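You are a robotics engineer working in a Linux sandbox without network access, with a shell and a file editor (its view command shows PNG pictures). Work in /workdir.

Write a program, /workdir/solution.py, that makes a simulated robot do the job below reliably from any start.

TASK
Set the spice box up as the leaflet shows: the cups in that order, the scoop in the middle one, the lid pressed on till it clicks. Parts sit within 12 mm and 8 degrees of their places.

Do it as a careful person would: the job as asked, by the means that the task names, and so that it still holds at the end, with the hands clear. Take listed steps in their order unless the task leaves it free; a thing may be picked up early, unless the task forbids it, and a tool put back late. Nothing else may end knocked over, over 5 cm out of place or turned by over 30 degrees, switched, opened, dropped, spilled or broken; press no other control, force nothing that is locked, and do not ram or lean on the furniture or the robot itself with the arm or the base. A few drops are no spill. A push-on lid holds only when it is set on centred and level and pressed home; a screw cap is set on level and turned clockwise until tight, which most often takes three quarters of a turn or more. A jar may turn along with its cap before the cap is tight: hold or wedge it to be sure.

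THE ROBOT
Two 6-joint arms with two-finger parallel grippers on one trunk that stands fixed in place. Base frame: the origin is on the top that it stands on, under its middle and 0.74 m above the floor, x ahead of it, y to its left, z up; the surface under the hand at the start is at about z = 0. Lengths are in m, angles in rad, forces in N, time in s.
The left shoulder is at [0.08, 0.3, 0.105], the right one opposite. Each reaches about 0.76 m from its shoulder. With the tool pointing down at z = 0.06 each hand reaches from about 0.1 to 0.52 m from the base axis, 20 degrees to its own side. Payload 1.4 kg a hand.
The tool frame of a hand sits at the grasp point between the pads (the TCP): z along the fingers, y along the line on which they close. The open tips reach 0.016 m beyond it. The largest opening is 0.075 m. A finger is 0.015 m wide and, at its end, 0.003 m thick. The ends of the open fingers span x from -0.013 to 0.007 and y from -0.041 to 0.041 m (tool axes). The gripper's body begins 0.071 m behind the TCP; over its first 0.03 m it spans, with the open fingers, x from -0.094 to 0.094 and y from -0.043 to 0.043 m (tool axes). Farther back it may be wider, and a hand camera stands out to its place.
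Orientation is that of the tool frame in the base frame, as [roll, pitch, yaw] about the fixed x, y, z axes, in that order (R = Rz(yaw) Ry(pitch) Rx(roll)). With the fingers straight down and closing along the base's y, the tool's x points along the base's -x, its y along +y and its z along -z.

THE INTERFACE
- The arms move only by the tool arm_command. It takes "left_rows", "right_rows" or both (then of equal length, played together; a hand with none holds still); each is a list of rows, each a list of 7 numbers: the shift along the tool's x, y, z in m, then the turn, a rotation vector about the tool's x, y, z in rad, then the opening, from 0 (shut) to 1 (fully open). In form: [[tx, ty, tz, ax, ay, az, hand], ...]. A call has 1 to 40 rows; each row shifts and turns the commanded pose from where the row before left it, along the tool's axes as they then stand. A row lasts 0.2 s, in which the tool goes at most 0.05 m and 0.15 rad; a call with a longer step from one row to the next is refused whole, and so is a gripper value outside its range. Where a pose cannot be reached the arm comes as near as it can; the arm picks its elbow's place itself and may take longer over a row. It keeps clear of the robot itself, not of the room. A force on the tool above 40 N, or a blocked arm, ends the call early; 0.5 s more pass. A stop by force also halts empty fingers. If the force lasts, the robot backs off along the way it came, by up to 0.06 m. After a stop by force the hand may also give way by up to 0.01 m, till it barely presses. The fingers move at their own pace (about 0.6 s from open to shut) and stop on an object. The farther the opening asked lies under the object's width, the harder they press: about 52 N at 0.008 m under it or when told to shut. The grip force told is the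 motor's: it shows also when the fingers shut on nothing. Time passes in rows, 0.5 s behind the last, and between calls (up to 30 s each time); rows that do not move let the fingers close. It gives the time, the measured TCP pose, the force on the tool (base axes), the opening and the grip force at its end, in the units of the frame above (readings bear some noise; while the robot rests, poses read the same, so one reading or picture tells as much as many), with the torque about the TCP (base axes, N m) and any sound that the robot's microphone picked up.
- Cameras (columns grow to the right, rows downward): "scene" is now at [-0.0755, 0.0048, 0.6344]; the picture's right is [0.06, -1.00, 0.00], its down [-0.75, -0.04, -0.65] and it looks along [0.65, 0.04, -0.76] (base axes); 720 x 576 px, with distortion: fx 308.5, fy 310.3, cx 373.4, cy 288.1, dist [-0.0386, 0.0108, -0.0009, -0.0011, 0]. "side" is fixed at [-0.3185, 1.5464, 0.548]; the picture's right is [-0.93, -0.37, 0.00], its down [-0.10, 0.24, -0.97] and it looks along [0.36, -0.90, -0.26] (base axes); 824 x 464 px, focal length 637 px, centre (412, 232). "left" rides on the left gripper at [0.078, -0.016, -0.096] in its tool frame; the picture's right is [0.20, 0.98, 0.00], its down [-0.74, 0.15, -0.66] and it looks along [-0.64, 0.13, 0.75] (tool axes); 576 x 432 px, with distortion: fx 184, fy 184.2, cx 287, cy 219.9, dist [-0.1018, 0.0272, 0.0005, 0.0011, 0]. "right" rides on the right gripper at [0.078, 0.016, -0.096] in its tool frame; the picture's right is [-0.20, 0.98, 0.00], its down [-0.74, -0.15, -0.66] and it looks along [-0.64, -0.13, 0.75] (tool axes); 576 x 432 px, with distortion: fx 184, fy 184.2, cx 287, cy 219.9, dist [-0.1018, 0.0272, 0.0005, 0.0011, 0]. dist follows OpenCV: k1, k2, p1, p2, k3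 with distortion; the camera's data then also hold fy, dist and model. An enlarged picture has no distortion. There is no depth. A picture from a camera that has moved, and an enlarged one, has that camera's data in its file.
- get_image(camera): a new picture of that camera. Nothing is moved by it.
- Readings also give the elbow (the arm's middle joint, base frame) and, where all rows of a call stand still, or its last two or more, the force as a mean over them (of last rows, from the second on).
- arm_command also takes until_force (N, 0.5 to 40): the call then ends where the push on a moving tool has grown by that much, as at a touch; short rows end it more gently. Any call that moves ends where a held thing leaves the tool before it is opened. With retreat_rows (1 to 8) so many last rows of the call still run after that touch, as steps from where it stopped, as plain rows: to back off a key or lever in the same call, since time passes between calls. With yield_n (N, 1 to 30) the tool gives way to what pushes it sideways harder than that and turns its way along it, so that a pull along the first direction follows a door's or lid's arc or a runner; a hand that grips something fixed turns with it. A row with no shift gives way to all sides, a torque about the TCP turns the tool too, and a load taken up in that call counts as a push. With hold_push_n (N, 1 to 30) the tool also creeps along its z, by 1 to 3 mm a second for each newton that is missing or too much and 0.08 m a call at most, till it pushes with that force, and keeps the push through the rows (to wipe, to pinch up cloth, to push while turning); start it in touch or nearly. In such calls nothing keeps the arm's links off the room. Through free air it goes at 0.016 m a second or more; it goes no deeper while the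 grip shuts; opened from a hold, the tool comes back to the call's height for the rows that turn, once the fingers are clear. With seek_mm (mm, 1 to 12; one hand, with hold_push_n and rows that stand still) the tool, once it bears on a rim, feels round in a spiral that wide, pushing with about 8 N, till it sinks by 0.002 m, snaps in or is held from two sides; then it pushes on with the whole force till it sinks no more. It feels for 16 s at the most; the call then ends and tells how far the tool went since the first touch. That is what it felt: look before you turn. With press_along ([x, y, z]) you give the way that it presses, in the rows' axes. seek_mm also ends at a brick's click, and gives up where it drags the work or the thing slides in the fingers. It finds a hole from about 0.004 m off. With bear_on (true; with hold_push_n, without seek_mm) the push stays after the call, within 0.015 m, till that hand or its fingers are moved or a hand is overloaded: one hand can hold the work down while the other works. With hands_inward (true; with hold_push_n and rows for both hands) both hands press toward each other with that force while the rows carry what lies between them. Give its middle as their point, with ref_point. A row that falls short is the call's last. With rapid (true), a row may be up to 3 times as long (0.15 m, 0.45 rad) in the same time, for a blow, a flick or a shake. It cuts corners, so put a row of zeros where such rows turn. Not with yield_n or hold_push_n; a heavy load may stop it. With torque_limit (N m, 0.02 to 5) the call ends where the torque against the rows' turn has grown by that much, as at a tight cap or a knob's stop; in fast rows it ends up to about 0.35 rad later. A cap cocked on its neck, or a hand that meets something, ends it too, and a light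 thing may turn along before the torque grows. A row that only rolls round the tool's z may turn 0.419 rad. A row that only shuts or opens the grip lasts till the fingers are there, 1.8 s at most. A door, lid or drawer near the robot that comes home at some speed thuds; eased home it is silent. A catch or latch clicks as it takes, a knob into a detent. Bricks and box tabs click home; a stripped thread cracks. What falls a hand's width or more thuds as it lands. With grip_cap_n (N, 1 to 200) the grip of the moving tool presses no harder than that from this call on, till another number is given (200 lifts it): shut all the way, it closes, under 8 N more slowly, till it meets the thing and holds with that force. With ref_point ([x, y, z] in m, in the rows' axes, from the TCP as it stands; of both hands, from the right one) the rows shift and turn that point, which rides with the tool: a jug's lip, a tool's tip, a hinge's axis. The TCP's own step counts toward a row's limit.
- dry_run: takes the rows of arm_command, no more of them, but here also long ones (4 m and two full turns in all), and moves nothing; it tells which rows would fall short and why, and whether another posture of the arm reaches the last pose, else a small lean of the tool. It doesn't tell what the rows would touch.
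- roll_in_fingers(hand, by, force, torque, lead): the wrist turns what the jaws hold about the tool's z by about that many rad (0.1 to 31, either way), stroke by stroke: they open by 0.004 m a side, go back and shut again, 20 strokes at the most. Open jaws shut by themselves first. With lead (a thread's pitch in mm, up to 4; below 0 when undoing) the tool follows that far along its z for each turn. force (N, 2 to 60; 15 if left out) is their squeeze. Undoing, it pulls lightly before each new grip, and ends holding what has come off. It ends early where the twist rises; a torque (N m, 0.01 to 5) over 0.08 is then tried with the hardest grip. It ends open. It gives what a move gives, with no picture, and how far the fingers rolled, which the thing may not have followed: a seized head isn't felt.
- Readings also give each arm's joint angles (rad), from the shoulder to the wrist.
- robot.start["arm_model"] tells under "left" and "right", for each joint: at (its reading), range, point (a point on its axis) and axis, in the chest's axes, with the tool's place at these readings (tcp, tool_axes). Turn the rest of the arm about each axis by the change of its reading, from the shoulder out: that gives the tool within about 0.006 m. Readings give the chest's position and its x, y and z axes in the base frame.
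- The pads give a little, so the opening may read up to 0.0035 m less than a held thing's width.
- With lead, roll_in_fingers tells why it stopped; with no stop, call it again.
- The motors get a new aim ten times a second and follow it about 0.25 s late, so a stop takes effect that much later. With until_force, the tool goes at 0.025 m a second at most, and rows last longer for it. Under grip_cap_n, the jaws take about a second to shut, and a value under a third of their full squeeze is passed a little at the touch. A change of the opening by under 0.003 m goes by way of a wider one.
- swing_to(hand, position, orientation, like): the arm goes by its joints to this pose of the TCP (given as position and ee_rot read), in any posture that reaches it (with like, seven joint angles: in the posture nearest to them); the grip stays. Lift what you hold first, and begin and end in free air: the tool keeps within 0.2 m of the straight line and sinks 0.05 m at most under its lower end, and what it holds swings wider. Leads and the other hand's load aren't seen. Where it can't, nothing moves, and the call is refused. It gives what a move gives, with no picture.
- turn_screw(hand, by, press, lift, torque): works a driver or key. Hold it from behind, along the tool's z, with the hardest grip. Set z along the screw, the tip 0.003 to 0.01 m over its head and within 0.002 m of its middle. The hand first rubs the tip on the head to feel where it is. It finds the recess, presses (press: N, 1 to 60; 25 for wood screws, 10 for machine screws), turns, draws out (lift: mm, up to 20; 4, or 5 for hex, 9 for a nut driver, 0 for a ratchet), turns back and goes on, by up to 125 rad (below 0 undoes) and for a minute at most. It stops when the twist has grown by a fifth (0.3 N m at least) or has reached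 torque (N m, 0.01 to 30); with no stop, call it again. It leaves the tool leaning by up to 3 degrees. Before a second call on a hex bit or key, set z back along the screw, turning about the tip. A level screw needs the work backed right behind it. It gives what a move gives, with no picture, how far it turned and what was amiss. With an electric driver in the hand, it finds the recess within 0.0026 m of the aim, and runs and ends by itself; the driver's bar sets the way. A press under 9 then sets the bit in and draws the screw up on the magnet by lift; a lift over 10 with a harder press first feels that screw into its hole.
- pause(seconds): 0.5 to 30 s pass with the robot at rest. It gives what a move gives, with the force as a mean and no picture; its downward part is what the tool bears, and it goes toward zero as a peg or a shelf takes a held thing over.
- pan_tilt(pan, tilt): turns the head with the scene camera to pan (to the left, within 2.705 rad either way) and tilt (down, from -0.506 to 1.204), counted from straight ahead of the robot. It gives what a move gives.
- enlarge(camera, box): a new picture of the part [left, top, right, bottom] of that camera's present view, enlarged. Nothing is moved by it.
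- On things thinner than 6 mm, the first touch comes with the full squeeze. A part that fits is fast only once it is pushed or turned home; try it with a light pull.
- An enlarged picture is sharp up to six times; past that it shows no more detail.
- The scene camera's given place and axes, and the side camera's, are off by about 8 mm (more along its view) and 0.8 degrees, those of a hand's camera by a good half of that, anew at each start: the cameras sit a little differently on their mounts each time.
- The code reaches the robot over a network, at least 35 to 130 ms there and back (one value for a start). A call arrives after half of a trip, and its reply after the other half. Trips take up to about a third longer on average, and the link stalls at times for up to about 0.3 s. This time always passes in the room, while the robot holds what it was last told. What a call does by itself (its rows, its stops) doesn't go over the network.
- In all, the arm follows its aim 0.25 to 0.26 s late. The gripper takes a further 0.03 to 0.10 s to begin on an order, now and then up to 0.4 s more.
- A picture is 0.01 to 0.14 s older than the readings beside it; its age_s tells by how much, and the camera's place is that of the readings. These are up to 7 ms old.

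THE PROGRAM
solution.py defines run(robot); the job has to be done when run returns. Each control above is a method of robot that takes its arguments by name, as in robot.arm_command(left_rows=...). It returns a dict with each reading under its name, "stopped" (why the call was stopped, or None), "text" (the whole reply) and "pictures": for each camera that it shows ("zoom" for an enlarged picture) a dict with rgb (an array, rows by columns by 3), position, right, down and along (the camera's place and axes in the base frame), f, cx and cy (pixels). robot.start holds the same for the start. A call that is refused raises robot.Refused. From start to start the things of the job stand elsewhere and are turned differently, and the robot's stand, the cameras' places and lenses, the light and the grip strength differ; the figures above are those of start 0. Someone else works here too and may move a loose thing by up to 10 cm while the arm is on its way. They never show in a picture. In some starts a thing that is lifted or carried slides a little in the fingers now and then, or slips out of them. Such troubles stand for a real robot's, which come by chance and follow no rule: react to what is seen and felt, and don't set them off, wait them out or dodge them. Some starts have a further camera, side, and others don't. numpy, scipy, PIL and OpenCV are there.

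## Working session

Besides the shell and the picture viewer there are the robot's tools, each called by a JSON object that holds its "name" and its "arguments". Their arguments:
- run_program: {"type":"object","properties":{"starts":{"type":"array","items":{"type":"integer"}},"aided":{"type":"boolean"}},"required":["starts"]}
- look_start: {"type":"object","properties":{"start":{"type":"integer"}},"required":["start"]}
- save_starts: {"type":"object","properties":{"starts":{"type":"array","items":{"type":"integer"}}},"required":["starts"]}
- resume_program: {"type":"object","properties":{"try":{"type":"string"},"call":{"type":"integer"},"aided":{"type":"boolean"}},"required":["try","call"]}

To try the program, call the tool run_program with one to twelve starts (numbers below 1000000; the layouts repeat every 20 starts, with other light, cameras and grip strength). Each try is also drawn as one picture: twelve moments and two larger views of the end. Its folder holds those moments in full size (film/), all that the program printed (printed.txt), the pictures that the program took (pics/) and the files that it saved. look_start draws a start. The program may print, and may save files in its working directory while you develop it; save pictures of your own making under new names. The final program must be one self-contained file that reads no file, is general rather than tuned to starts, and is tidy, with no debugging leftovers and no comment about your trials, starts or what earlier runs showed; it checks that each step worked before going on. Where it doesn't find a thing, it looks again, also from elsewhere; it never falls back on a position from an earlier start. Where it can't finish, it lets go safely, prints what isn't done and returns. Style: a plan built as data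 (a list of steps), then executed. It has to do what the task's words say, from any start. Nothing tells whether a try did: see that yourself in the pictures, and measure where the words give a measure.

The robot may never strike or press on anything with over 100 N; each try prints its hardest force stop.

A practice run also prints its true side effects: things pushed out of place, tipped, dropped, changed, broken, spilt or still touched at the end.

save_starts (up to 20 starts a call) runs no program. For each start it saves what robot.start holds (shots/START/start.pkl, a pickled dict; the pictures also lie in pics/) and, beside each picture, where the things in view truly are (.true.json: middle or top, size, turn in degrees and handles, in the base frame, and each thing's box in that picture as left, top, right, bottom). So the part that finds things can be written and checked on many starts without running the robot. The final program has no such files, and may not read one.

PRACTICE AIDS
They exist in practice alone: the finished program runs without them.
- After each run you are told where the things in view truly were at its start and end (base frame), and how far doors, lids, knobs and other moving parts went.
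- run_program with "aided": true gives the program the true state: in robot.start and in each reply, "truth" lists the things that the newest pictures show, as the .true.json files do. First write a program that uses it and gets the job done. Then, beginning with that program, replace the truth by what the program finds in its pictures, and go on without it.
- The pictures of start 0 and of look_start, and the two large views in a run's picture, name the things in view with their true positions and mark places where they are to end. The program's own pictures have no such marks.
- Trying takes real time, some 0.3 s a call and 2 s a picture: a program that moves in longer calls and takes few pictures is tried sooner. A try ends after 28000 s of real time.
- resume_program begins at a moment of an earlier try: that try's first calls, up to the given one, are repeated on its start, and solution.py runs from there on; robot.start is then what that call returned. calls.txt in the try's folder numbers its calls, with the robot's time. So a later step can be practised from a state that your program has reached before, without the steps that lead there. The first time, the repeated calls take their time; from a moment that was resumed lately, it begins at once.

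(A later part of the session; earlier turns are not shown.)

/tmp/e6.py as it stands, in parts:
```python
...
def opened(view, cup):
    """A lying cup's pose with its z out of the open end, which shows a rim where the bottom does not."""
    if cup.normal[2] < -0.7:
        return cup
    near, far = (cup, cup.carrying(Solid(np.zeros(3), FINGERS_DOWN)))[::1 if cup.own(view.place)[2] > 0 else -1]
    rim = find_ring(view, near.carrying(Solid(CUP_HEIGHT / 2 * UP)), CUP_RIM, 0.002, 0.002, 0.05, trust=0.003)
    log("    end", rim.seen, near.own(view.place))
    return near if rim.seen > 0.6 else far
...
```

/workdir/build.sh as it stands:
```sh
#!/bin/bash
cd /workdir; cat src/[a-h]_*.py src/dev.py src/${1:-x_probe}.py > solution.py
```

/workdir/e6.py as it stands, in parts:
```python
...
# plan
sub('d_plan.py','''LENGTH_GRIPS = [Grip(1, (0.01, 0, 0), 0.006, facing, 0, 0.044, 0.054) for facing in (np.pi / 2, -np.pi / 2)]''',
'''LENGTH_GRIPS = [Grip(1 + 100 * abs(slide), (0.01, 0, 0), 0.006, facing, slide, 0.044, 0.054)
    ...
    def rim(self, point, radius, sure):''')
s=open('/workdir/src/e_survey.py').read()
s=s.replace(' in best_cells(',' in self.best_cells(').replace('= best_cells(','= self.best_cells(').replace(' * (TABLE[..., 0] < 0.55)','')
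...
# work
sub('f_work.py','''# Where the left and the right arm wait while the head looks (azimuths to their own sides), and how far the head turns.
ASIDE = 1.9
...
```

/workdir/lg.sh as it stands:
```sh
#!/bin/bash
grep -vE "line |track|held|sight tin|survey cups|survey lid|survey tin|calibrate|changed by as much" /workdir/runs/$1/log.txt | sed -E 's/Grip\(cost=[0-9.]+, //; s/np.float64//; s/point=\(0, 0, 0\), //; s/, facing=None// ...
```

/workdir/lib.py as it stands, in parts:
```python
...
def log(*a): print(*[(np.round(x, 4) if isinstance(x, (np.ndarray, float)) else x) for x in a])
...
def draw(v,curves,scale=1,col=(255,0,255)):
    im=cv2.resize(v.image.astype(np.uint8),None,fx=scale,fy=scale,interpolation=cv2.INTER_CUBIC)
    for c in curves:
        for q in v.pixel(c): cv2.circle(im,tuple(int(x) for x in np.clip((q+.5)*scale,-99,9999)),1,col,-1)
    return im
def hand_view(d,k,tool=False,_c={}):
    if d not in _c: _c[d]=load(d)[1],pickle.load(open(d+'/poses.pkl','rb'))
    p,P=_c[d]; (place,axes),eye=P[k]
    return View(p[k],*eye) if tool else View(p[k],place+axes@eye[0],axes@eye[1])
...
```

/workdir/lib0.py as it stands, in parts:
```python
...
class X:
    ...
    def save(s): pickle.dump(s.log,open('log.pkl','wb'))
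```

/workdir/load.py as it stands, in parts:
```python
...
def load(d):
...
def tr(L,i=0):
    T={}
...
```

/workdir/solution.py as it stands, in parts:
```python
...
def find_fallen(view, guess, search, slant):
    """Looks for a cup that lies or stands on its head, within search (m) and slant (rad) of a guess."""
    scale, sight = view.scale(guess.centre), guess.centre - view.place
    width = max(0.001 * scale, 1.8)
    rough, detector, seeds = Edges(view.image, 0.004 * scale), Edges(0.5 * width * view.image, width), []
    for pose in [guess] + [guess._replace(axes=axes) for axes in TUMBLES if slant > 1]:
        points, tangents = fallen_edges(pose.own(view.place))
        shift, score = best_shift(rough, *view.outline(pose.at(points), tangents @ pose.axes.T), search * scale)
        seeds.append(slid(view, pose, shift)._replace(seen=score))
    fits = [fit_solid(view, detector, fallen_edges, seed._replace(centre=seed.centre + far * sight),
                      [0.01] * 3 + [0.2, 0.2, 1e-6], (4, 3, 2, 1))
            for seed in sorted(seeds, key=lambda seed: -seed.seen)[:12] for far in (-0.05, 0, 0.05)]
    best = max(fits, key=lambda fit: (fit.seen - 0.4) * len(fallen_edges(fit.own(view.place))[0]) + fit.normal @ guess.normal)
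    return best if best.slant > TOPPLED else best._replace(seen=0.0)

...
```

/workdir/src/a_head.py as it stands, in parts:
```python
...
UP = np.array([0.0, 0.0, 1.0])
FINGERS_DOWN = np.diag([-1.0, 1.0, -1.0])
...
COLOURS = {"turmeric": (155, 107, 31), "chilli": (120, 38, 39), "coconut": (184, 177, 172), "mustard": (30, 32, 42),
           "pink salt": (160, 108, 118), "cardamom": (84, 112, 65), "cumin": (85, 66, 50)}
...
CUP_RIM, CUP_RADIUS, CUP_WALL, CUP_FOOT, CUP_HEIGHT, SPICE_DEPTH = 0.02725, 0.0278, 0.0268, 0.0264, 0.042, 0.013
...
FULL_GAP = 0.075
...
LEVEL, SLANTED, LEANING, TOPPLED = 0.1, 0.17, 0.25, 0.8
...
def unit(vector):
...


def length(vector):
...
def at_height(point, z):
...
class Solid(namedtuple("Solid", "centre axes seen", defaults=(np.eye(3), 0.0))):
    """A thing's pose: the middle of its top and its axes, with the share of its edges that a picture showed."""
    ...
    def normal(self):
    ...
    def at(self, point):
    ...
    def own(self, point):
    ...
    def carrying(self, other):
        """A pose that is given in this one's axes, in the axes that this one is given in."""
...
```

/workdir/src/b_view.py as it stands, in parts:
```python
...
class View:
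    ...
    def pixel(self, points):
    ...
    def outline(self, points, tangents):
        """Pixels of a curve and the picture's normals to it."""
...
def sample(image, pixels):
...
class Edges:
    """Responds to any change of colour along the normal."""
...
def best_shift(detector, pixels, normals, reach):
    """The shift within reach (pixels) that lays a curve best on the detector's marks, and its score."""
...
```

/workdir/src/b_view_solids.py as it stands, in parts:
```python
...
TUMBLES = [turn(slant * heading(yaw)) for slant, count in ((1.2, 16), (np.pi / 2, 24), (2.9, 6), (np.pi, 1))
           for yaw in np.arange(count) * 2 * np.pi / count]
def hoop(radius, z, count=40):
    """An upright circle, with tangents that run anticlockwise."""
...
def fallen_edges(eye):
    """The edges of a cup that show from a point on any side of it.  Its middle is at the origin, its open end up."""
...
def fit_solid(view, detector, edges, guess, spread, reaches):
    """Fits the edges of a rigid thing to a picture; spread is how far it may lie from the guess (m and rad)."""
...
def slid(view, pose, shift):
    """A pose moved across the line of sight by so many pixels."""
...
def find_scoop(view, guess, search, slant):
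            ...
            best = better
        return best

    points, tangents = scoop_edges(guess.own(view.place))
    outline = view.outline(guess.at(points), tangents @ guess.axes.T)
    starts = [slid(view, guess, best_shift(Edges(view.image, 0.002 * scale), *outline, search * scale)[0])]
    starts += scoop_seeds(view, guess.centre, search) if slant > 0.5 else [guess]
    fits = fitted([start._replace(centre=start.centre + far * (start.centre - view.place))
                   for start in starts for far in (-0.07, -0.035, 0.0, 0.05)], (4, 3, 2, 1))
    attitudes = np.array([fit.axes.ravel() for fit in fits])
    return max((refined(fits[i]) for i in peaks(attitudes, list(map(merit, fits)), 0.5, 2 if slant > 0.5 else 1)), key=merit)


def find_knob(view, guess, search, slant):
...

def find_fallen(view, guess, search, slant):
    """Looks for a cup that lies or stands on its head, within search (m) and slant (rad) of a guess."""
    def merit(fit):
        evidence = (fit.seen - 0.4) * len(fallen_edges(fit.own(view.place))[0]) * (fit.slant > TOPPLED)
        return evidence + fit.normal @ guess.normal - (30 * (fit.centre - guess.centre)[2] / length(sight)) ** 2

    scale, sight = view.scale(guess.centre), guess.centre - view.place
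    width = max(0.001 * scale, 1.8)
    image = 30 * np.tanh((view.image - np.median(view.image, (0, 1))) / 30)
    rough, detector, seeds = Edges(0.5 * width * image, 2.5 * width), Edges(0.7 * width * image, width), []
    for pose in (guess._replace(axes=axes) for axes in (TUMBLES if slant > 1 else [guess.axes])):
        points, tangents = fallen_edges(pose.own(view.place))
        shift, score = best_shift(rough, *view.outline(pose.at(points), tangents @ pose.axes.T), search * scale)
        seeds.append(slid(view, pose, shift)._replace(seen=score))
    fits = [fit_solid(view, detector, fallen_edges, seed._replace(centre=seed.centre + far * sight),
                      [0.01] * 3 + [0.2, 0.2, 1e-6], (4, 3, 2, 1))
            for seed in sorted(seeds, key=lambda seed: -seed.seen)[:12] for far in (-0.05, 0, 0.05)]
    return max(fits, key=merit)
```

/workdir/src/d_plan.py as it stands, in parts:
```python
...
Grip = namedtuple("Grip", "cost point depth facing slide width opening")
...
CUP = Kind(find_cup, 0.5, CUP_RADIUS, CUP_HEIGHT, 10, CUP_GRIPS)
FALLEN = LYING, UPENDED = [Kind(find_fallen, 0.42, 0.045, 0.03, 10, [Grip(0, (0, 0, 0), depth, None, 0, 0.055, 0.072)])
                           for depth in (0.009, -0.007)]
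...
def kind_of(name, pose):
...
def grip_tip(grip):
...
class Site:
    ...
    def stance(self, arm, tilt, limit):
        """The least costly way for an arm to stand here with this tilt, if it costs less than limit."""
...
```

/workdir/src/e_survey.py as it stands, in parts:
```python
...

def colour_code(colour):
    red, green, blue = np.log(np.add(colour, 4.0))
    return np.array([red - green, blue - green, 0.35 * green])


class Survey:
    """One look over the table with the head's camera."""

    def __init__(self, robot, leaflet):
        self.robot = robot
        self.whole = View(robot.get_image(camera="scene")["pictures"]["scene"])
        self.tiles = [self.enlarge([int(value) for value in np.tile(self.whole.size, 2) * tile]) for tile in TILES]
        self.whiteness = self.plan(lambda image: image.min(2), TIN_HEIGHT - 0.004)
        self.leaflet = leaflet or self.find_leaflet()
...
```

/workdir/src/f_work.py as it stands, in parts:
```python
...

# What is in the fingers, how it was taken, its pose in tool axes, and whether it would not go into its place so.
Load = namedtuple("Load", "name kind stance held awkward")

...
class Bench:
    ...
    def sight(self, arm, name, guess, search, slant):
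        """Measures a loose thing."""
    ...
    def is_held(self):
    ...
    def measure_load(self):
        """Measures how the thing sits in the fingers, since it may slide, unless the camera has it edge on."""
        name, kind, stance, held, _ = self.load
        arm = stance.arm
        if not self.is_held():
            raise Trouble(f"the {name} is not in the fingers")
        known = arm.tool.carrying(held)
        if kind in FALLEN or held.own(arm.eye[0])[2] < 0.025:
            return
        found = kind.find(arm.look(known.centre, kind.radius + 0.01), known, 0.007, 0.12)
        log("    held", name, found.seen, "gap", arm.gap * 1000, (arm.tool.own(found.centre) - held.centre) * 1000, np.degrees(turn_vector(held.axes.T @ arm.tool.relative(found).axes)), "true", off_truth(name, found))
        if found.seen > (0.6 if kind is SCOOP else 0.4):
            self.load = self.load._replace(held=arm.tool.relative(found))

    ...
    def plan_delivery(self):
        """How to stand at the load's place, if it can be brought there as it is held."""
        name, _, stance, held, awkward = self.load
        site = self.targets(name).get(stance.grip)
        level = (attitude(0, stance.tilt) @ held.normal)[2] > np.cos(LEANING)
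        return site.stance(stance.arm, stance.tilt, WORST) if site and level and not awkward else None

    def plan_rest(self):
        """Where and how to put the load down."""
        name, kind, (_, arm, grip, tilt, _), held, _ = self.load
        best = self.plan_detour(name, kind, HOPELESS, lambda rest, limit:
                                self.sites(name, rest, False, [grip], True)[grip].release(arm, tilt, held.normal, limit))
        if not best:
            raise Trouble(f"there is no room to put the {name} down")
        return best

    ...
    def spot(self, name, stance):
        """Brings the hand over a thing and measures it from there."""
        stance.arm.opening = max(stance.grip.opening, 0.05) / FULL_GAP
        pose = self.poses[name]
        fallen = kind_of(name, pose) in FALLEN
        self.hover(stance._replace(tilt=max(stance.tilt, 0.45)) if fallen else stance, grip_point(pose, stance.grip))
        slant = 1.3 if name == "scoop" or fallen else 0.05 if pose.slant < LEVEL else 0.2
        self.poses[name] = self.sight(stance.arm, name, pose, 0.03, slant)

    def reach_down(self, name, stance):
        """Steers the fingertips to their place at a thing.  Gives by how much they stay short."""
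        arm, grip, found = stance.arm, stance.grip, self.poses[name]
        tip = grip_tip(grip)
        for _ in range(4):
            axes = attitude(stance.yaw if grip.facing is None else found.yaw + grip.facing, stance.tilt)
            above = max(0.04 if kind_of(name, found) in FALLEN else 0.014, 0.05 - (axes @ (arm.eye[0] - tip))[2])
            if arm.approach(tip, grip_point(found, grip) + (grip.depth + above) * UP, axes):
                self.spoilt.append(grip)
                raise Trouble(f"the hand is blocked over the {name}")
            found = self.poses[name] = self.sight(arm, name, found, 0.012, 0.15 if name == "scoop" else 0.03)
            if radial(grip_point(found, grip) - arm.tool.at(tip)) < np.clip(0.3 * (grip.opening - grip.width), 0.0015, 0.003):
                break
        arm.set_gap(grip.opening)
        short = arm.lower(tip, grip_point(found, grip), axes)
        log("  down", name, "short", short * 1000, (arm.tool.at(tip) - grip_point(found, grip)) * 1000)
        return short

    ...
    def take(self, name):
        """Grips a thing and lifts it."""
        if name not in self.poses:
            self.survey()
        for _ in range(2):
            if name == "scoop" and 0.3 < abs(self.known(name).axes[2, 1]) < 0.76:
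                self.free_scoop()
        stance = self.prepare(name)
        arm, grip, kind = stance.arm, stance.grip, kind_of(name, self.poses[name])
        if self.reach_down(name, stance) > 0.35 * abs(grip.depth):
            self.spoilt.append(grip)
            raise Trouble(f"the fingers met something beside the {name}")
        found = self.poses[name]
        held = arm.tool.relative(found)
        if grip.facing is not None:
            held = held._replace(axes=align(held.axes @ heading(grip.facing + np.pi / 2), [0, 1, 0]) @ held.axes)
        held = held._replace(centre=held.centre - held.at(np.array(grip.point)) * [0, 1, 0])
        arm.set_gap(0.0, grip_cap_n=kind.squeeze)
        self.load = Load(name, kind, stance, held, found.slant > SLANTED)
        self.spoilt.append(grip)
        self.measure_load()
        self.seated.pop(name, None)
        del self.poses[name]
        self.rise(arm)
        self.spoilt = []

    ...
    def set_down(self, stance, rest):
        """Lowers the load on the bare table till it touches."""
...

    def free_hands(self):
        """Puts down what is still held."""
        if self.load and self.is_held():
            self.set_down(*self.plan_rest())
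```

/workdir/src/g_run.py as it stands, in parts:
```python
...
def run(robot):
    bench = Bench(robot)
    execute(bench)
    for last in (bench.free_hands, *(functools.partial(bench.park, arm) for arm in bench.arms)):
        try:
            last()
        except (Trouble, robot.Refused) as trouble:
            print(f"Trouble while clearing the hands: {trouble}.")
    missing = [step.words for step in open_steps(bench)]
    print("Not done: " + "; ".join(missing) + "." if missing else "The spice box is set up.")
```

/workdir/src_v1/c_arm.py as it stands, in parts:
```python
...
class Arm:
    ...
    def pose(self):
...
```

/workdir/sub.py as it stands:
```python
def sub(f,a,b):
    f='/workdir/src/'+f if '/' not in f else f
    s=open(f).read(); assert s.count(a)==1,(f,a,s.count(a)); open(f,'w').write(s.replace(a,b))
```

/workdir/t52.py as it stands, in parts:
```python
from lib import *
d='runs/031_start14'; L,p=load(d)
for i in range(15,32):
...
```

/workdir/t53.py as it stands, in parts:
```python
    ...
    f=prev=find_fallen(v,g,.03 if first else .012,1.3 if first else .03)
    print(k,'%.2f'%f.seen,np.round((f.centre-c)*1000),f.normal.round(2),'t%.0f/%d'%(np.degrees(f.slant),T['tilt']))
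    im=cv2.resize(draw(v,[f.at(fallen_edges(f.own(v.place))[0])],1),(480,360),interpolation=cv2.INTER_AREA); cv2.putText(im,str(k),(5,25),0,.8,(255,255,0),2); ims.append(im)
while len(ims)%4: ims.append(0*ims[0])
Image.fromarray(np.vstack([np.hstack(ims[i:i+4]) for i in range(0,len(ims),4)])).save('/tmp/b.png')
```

```bash
cd /workdir && python - <<'EOF'
from sub import sub
sub('b_view_solids.py','''    image = 30 * np.tanh((view.image - np.median(view.image, (0, 1))) / 30)
    rough, detector, seeds = Edges(0.5 * width * image, 2.5 * width), Edges(0.7 * width * image, width), []''',
'''    rough, detector, seeds = Edges(view.image, 0.004 * scale), Edges(0.5 * width * view.image, width), []''')
sub('b_view_solids.py','''    for pose in (guess._replace(axes=axes) for axes in (TUMBLES if slant > 1 else [guess.axes])):''',
'''    for pose in (guess._replace(axes=axes) for axes in TUMBLES if axes[:, 2] @ guess.normal >= np.cos(slant)):''')
sub('f_work.py','''        slant = 1.3 if name == "scoop" or fallen else 0.05 if pose.slant < LEVEL else 0.2
''','''        slant = np.pi if fallen else 1.3 if name == "scoop" else 0.05 if pose.slant < LEVEL else 0.2
''')
sub('f_work.py','''        """Steers the fingertips to their place at a thing.  Gives by how much they stay short."""
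        arm, grip, found = stance.arm, stance.grip, self.poses[name]
        tip = grip_tip(grip)
''','''        """Steers the fingertips to their place at a thing.  Gives by how much they stay short.

        From close by a fallen cup shows little but reflections, so it is not measured again.
        """
        arm, grip, found = stance.arm, stance.grip, self.poses[name]
        tip, fallen = grip_tip(grip), kind_of(name, found) in FALLEN
''')
sub('f_work.py','max(0.04 if kind_of(name, found) in FALLEN else 0.014,','max(0.04 if fallen else 0.014,')
sub('f_work.py','''            found = self.poses[name] = self.sight(arm, name, found, 0.012, 0.15 if name == "scoop" else 0.03)
''','''            if not fallen:
                found = self.poses[name] = self.sight(arm, name, found, 0.012, 0.15 if name == "scoop" else 0.03)
''')
sub('d_plan.py','[Grip(0, (0, 0, 0), depth, None, 0, 0.055, 0.072)]','[Grip(0, (0, 0, 0), depth, None, 0, 0.055, FULL_GAP)]')
EOF
echo "024_start13 2" > resume_start.txt; ./build.sh x_resume; python t51.py; python t48.py
```

```text
0.68 [ 0.2207 -0.1044  0.0431] [ 0.1939 -0.9807  0.0271]
0.62 [ 0.2297 -0.1066  0.03  ] [ 0.1099 -0.9934  0.0331]
0.70 [ 0.228  -0.1008  0.0253] [ 0.2017 -0.9786  0.0421]
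0.49 [ 0.2268 -0.1048  0.0298] [-0.1912  0.9789 -0.072 ]
373 0.88 [-13.  20.   6.] t180/180 0.4s
375 0.68 [-17.  19.   5.] t179/180 0.4s
469 0.98 [-9. 13.  5.] t177/180 0.4s
473 0.93 [-13.  14.   3.] t179/180 0.4s
554 0.74 [-11.  19.  -2.] t178/180 0.4s
685 1.00 [-11.  24.  -1.] t159/180 0.4s
444 0.70 [  4. -14.  -4.] t68/68 0.4s
```

{"name": "resume_program", "arguments": {"try": "024_start13", "call": 74, "aided": true}}

```text
start 13: the program ran to its end; ended at 643 s after 273 calls; force stops 0; side effects: none; picture: runs/033_start13/film.png
truly, at the start (base frame, m): round spice tin middle [0.317, -0.184, 0.025], turned -90.0 degrees; turmeric cup middle [0.304, 0.26, 0.021], turned -6.0 degrees; red chilli cup middle [0.402, 0.041, 0.025], turned -90.0 degrees; coconut cup middle [0.141, 0.07, 0.021], turned 5.0 degrees; mustard seed cup middle [0.236, 0.129, 0.025], turned -90.0 degrees; pink salt cup middle [0.034, 0.133, 0.021], turned -35.0 degrees; cardamom cup middle [0.159, -0.018, 0.021], turned 15.0 degrees; cumin cup middle [0.52, 0.092, 0.021], turned -61.0 degrees; spice scoop middle [0.265, -0.566, 0.01], turned 47.0 degrees; spice tin lid middle [0.302, -0.419, 0.023], turned -81.0 degrees; leaflet middle [0.578, -0.227, 0.133], turned -92.0 degrees; teal tray middle [0.289, -0.451, 0.006], turned -81.0 degrees; blue tray middle [0.319, 0.085, 0.006], turned -90.0 degrees
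truly, at the end (base frame, m): round spice tin middle [0.317, -0.184, 0.025], turned -90.0 degrees; turmeric cup middle [0.318, -0.184, 0.025], turned -26.0 degrees; red chilli cup middle [0.375, -0.181, 0.025], turned 1.0 degrees; coconut cup middle [0.141, 0.07, 0.021], turned 5.0 degrees; mustard seed cup middle [0.236, 0.129, 0.025], turned -90.0 degrees; pink salt cup middle [0.034, 0.133, 0.021], turned -35.0 degrees; cardamom cup middle [0.155, -0.006, 0.021], turned 17.0 degrees; cumin cup middle [0.52, 0.092, 0.021], turned -61.0 degrees; spice scoop middle [0.265, -0.566, 0.01], turned 47.0 degrees; spice tin lid middle [0.302, -0.419, 0.023], turned -81.0 degrees
Trouble at 'put the chilli cup in its place': the hand's camera does not find the chilli where it was.
Trouble at 'put the chilli cup in its place': the left arm was stopped as it rose: the arm fell short.
The spice box is set up.
```

```bash
cd /workdir && ./lg.sh 033_start13
```

```text
[28 174s]   survey fallen 0.78 [0.45 0.02 0.03] t165 0.73 [ 0.33 -0.19  0.02] t175 0.29 [0.31 0.23 0.03] t68
[29 174s] SURVEY coco [ 7 -1  2] chil [ 9 -4 -3] t165/166 seated ['turmeric'] spots 19
[29 174s] TAKE chilli right cost 38.2 tilt -30 yaw 150 depth=-0.007, slide=0
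[35 208s]   sight chilli 0.5118346 [-6.36 13.77  5.81] [-31.91 -47.36] z 33.6 true [ 36 -28   9] t95/180
[35 208s] TAKE chilli right cost 5.1 tilt 25 yaw 60 depth=0.009, slide=0
[37 220s]   sight chilli 0.397086 [-20.52  16.    -5.89] [51.8  -2.16] z 27.7 true [ 25 -30   3] t65/180
[37 220s] TROUBLE the hand's camera does not find the chilli where it was
[53 234s]   survey fallen 0.66 [ 0.33 -0.19  0.02] t175 0.64 [0.39 0.07 0.04] t178 0.44 [ 0.12 -0.67  0.03] t87 0.30 [0.31 0.23 0.03] t68
[54 234s] SURVEY coco [ 7 -1  2] chil [ 5 -4  3] t178/180 seated ['turmeric'] spots 17
[54 234s] TAKE chilli left cost 31.6 tilt -15 yaw 60 depth=-0.007, slide=0
[60 266s]   sight chilli 0.75190276 [-4.62  2.48 -2.48] [-0.43 -1.35] z 25.3 true [ 1 -2  0] t179/180
[64 274s]   down chilli short -1.451 [-0.68  0.18 -1.45]
[66 279s] REST chilli [ 0.19 -0.1   0.03] 0.0 -110.0 tilt 55.0 cost 30.644
[71 295s]   touch at -8.107 [-0.1  0.  11. ] [ 0  2 -5] t110/89
[92 313s]   survey fallen 0.88 [ 0.2  -0.11  0.02] t92 0.73 [ 0.16 -0.01  0.02] t179 0.67 [ 0.33 -0.19  0.02] t175 0.46 [ 0.18 -0.79  0.02] t73
[93 313s] SURVEY coco [ 7 -1  2] chil [ 5 -1  0] t92/89 seated ['turmeric'] spots 20
[98 313s] TAKE chilli left cost 3.9 tilt 25 yaw -110 depth=0.009, slide=0
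[101 340s]   sight chilli 0.70157707 [-3.75 -3.35  1.66] [-14.99 -55.3 ] z 29.5 true [ 1 -4  1] t89/89
[111 353s] TAKE chilli right cost 5.1 tilt 25 yaw 80 depth=0.009, slide=0
[114 370s]   sight chilli 0.76138383 [-0.52  6.98  2.01] [17.95 54.39] z 31.5 true [1 3 3] t92/89
[121 383s] TAKE chilli left cost 3.7 tilt 25 yaw -110 depth=0.009, slide=0
[124 399s]   sight chilli 0.62917143 [ 1.78 -2.52  1.07] [-15.   -55.28] z 32.5 true [2 0 5] t91/89
[127 406s]   down chilli short -0.895 [-0.3  -0.24 -0.9 ]
[129 410s] REST chilli [0.39 0.01 0.03] 0.0 -40.0 tilt 50.0 cost 25.396
[133 422s]   touch at -0.635 [1.8 0.  8.7] [-8  5 -5] t62/76
[135 425s] TROUBLE the left arm was stopped as it rose: the arm fell short
[156 439s]   survey fallen 0.71 [ 0.16 -0.01  0.02] t179 0.71 [ 0.17 -0.01  0.01] t177 0.70 [ 0.33 -0.19  0.02] t175 0.53 [ 0.44 -0.02  0.01] t90
[200 510s] SURVEY coco [ 7 -1  2] seated ['turmeric'] spots 19
[218 514s]   survey fallen 0.75 [ 0.16 -0.01  0.02] t179 0.73 [ 0.16 -0.01  0.02] t179 0.69 [ 0.33 -0.19  0.02] t175 0.59 [ 0.41 -0.01  0.04] t91
[219 514s] SURVEY coco [ 7 -1  2] chil [ 8 -4 -4] t91/89 seated ['turmeric'] spots 19
[219 514s] TAKE chilli right cost 13.5 tilt 8 yaw -40 depth=0.009, slide=0
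[222 540s]   sight chilli 0.5986672 [-1.71  7.86  7.86] [ 41.78 -39.18] z 35.7 true [7 4 4] t89/89
[225 546s]   down chilli short 1.013 [-1.64 -0.87  1.01]
[227 551s] REST chilli [0.28 0.03 0.03] 0.0 60.0 tilt 55.0 cost 8.049
[231 563s]   touch at 7.925 [ 0.5 -0.3  3.2] [0 5 1] t36/61
[246 581s] SURVEY chil [ 8 -3 -2] coco [ 7 -1  2] seated ['turmeric'] spots 18
[246 581s] TAKE chilli right cost 0.1 tilt 20 yaw 50 depth=0.012, slide=0.004
[249 600s]   sight chilli 1.0 [-6.32  8.29  5.82] [ 0.09 -0.56] z 49.8 true [2 6 4]
[251 602s]   sight chilli 1.0 [-1.57  0.9  -0.59] [ 0.08 -0.02] z 45.0 true [ 4  2 -1]
[253 605s]   down chilli short 0.848 [-1.1   0.02  0.85]
[256 610s] DELIVER chilli cost 0.0 yaw 0
[266 624s]   lowered chilli short 0.773 [-0.7  0.3  0.4] true [59  4 -3] tilt 1
[270 630s]   SEATED chilli [-0.22  0.    0.  ] true [58  3 -4] tilt 0
[273 643s] END tilt 0 chil [58  3 -4] tilt 0 coco [-176  254   -8] tilt 0 tilt 0 tilt 0 tilt 0 tilt 0 scoo [ -59 -389  -34] tilt 0 yaw 47 tilt 0
```

```bash
cd /workdir && python - <<'EOF'
from sub import sub
s=open('src/e_survey.py').read()
cc='''def colour_code(colour):
    red, green, blue = np.log(np.add(colour, 4.0))
    return np.array([red - green, blue - green, 0.35 * green])


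'''
assert cc in s
open('src/e_survey.py','w').write(s.replace(cc,''))
s=open('src/b_view_solids.py').read()
s=s.replace('def find_fallen(view',cc+'''def opened(view, cup, guess):
    """A lying cup's pose with its z out of the open end.  That has a spice's colour; the bottom mirrors the table."""
    flipped = cup.carrying(Solid(np.zeros(3), FINGERS_DOWN))
    near, far = sorted((cup, flipped), key=lambda pose: -pose.own(view.place)[2])
    if unit(near.own(view.place) - CUP_HEIGHT / 2 * UP)[2] < 0.12:
        return max(cup, flipped, key=lambda pose: pose.normal @ guess.normal + 0.1 * (pose is cup))
    end = np.median(sample(view.image, view.pixel(near.at(hoop(0.012, CUP_HEIGHT / 2)[0]))), 0)
    misses = [length(colour_code(end) - colour_code(colour)) for colour in (np.median(view.image, (0, 1)), *COLOURS.values())]
    log("    end", np.array(misses), unit(near.own(view.place) - CUP_HEIGHT / 2 * UP)[2])
    return near if np.argmin(misses) else far


def find_fallen(view''')
s=s.replace('''        return evidence + fit.normal @ guess.normal - (30''','''        return evidence - (30''')
s=s.replace('''(4, 3, 2, 1))
            for seed in sorted(seeds, key=lambda seed: -seed.seen)[:12] for far in (-0.05, 0, 0.05)]
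    return max(fits, key=merit)
''','''(4, 3, 2, 1))
            for seed in sorted(seeds, key=lambda seed: -seed.seen)[:16] for far in (-0.05, 0, 0.05)]
    best = max(fits, key=merit)
    return opened(view, best, guess) if abs(best.normal[2]) < 0.2 else best
''')
open('src/b_view_solids.py','w').write(s)
EOF
cat > t54.py <<'EOF'
from lib import *
ims=[]
for d,name,off,ks in [('031_start14','coconut cup',[-.004,-.011,0],(38,47)),('032_start1','red chilli cup',[-.008,.015,0],(114,245,254,632)),('033_start13','red chilli cup',[.004,0,0],(101,114,124,222,35,37))]:
    d='runs/'+d; L,p=load(d)
    for k in ks:
        v=hand_view(d,k); T=tr(L,k)[name]; c=np.array(T['centre'])
        f=find_fallen(v,Solid(at_height(c+off,CUP_RADIUS)),.03,np.pi)
        print(k,'%.2f'%f.seen,np.round((f.centre-c)*1000),'open' if f.own(v.place)[2]>0 else 'closed','t%.0f/%d'%(np.degrees(f.slant),T['tilt']))
        im=cv2.resize(draw(v,[f.at(fallen_edges(f.own(v.place))[0])],1),(400,300),interpolation=cv2.INTER_AREA); cv2.putText(im,str(k),(5,25),0,.8,(255,255,0),2); ims.append(im)
Image.fromarray(np.vstack([np.hstack(ims[i:i+4]) for i in range(0,len(ims),4)])).save('/tmp/b.png')
EOF
python t54.py
```

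```text
    end [0.1385 1.2966 1.2736 0.2567 0.4552 0.5269 0.5759 0.5144] 0.5382
38 0.62 [ -3. -14.   2.] closed t88/89
    end [0.0688 1.256  1.2123 0.1897 0.4751 0.4589 0.5811 0.4627] 0.5776
47 0.00 [-5. -8. -3.] closed t92/89
114 0.51 [ 1. 12.  1.] closed t173/89
    end [0.1299 1.2717 1.2481 0.2278 0.4644 0.5    0.5685 0.487 ] 0.5271
245 0.63 [-6. 15. -3.] closed t89/88
254 0.00 [-8.  9. -1.] closed t84/88
    end [0.1481 1.2952 1.2012 0.2151 0.4405 0.4473 0.6254 0.4805] 0.1642
632 0.62 [-13.  13.   4.] closed t88/89
    end [0.107  1.2692 1.2608 0.3221 0.4019 0.5473 0.5477 0.4786] 0.5528
101 0.72 [ 1. -4.  2.] closed t89/89
    end [1.1    1.3888 0.2566 0.9371 0.9318 0.5449 1.3279 0.7285] 0.6157
114 0.70 [2. 6. 0.] open t89/89
    end [0.1045 1.2727 1.2596 0.3009 0.4141 0.5367 0.553  0.4823] 0.5885
124 0.64 [2. 0. 5.] closed t91/89
    end [0.4457 1.9026 1.7553 0.8756 0.6436 1.0688 1.0649 1.1212] 0.5468
222 0.65 [6. 5. 4.] closed t90/89
35 0.64 [ 5. -1.  7.] closed t178/180
37 0.79 [2. 6. 5.] closed t180/180
```

View /tmp/b.png

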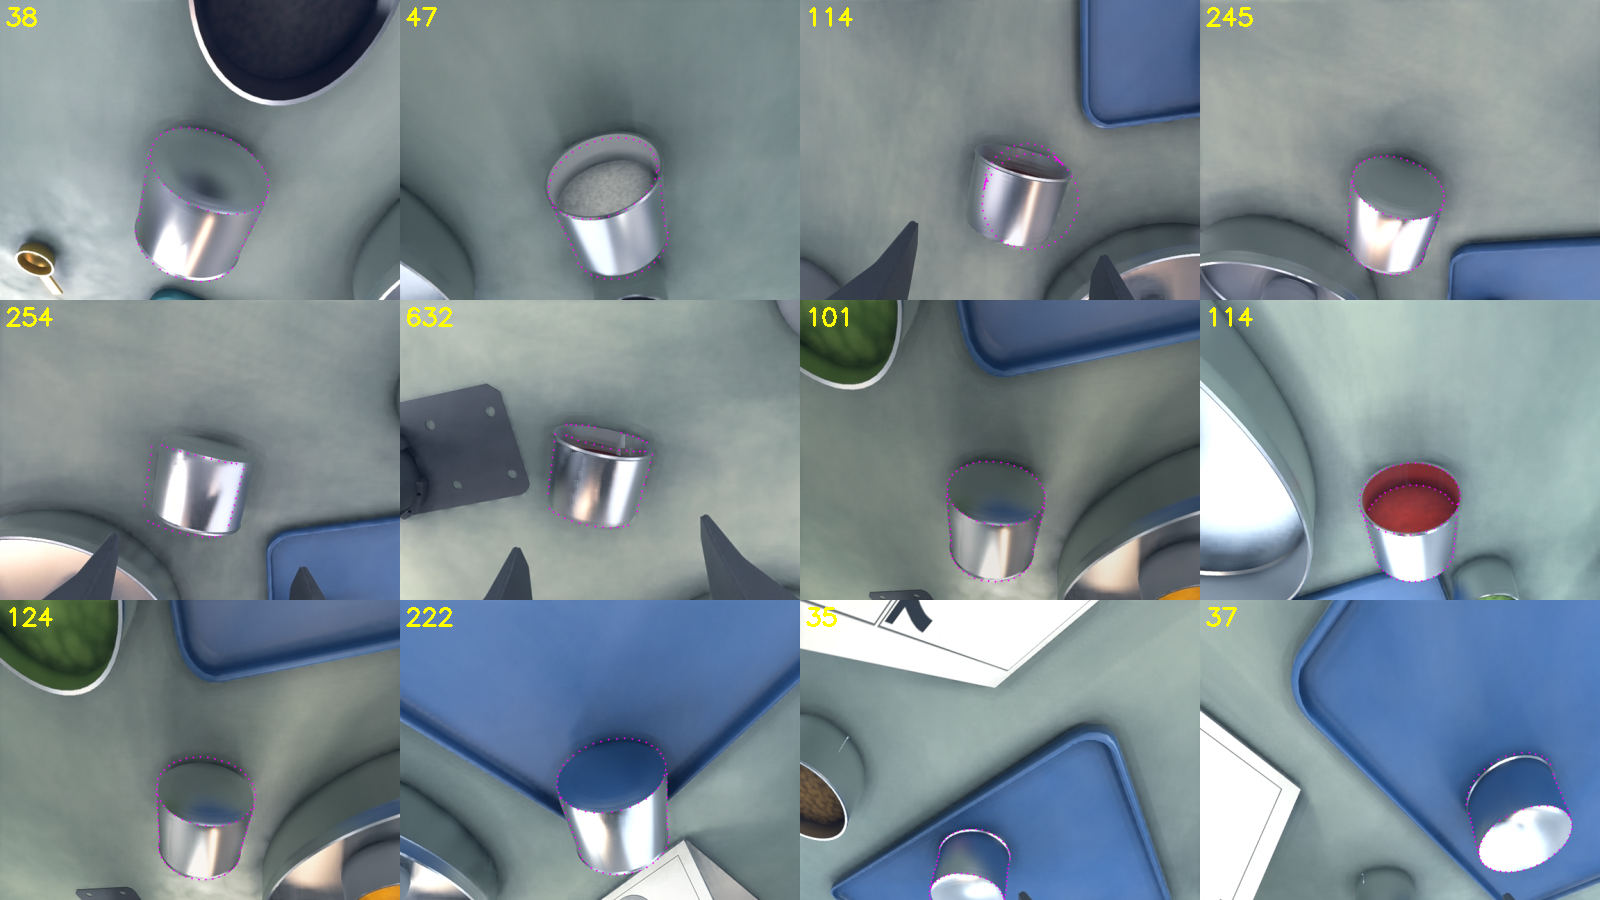

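```bash
cd /workdir && python - <<'EOF'
s=open('src/b_view_solids.py').read()
a=s.index('def colour_code(colour):')
s=s[:a]+'''def find_fallen(view, guess, search, slant):
    """Looks for a cup that lies or stands on its head, within search (m) and slant (rad) of a guess."""
    def merit(fit):
        evidence = (fit.seen - 0.4) * len(fallen_edges(fit.own(view.place))[0]) * (fit.slant > TOPPLED)
        return evidence + 0.5 * fit.normal @ guess.normal - (30 * (fit.centre - guess.centre)[2] / length(sight)) ** 2

    def fitted(starts):
        return [fit_solid(view, detector, fallen_edges, start, [0.01] * 3 + [0.2, 0.2, 1e-6], (4, 3, 2, 1)) for start in starts]

    scale, sight = view.scale(guess.centre), guess.centre - view.place
    width = max(0.001 * scale, 1.8)
    rough, detector, seeds = Edges(view.image, 0.004 * scale), Edges(0.5 * width * view.image, width), []
    for pose in (guess._replace(axes=axes) for axes in TUMBLES if axes[:, 2] @ guess.normal >= np.cos(slant)):
        points, tangents = fallen_edges(pose.own(view.place))
        shift, score = best_shift(rough, *view.outline(pose.at(points), tangents @ pose.axes.T), search * scale)
        seeds.append(slid(view, pose, shift)._replace(seen=score))
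    best = max(fitted(seed._replace(centre=seed.centre + far * sight) for far in (-0.05, 0, 0.05)
                      for seed in sorted(seeds, key=lambda seed: -seed.seen)[:16]), key=merit)
    return max([best] + fitted(Solid(best.centre + far * sight, best.axes @ end_up) for far in (-0.06, -0.03, 0, 0.03, 0.06)
                               for end_up in (np.eye(3), FINGERS_DOWN)), key=merit)
'''
open('src/b_view_solids.py','w').write(s)
s=open('src/e_survey.py').read()
s=s.replace('class Survey:','''def colour_code(colour):
    red, green, blue = np.log(np.add(colour, 4.0))
    return np.array([red - green, blue - green, 0.35 * green])


class Survey:''')
open('src/e_survey.py','w').write(s)
EOF
python t54.py; python t48.py;  python t46.py | grep -v survey
```

```text
38 0.62 [ -3. -14.   2.] closed t88/89
47 0.71 [-5. -8. -3.] open t88/89
114 0.58 [ 1. 12.  1.] closed t171/89
245 0.67 [-6. 15. -3.] closed t89/88
254 0.62 [-8.  9. -1.] open t96/88
632 0.62 [-14.  13.   4.] open t90/89
101 0.72 [ 1. -4.  2.] closed t89/89
114 0.70 [2. 6. 0.] open t89/89
124 0.64 [2. 0. 5.] closed t91/89
222 0.67 [6. 5. 5.] closed t88/89
35 0.64 [ 5. -1.  7.] closed t178/180
37 0.79 [2. 6. 5.] closed t180/180
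373 0.90 [-13.  20.   6.] t179/180 0.8s
375 0.68 [-17.  19.   5.] t179/180 0.8s
469 0.98 [-9. 13.  5.] t177/180 0.6s
473 0.93 [-13.  14.   3.] t179/180 0.6s
554 0.76 [-11.  19.  -2.] t178/180 1.1s
685 1.00 [-11.  24.  -1.] t159/180 0.9s
444 0.71 [  4. -14.  -4.] t68/68 0.6s
030_start14 | 89 | 6s | 0.79 [ -4 -14] t89
030_start1 | 180 | 5s | 0.84 [-14  20] t176 | 0.83 [-16  21] t178
030_start1 | 180 | 6s | 0.86 [-17  19] t178
030_start1 | 180 | 6s | 0.82 [-23  20] t177
030_start9 | 68 | 5s | 0.72 [ 10 -10] t96
024_start13 | 166 | 6s | 0.89 [10 -4] t163 | 0.61 [-218 -806] t108
029_start28 | 16 | 11s | 1.00 [ 3 13] t163
```

```bash
cd /workdir && python - <<'EOF'
from sub import sub
sub('f_work.py','''# What is in the fingers, how it was taken, its pose in tool axes, and whether it would not go into its place so.
Load = namedtuple("Load", "name kind stance held awkward")''','''# What is in the fingers, where and how it was taken, its pose in tool axes, and whether it would not go into its place so.
Load = namedtuple("Load", "name kind origin stance held awkward")''')
sub('f_work.py','name, kind, stance, held, _ = self.load','name, kind, _, stance, held, _ = self.load')
sub('f_work.py','name, _, stance, held, awkward = self.load','name, _, _, stance, held, awkward = self.load')
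sub('f_work.py','name, kind, (_, arm, grip, tilt, _), held, _ = self.load','name, kind, _, (_, arm, grip, tilt, _), held, _ = self.load')
sub('f_work.py','Load(name, kind, stance, held, found.slant > SLANTED)','Load(name, kind, found, stance, held, found.slant > SLANTED)')
sub('f_work.py','''    def free_hands(self):
        """Puts down what is still held."""
        if self.load and self.is_held():
            self.set_down(*self.plan_rest())
''','''    def put_aside(self):
        """Puts what is still held on the bare table."""
        if self.load and self.is_held():
            self.set_down(*self.plan_rest())

    def put_back(self):
        """Puts what is still held where it was taken from."""
        if self.load and self.is_held():
            self.set_down(self.load.stance, self.load.origin)
''')
sub('g_run.py','(bench.free_hands, *','(bench.put_aside, bench.put_back, *')
EOF
./build.sh; python -c "import solution"; rm -f log.txt
```

```text
(no output)
```

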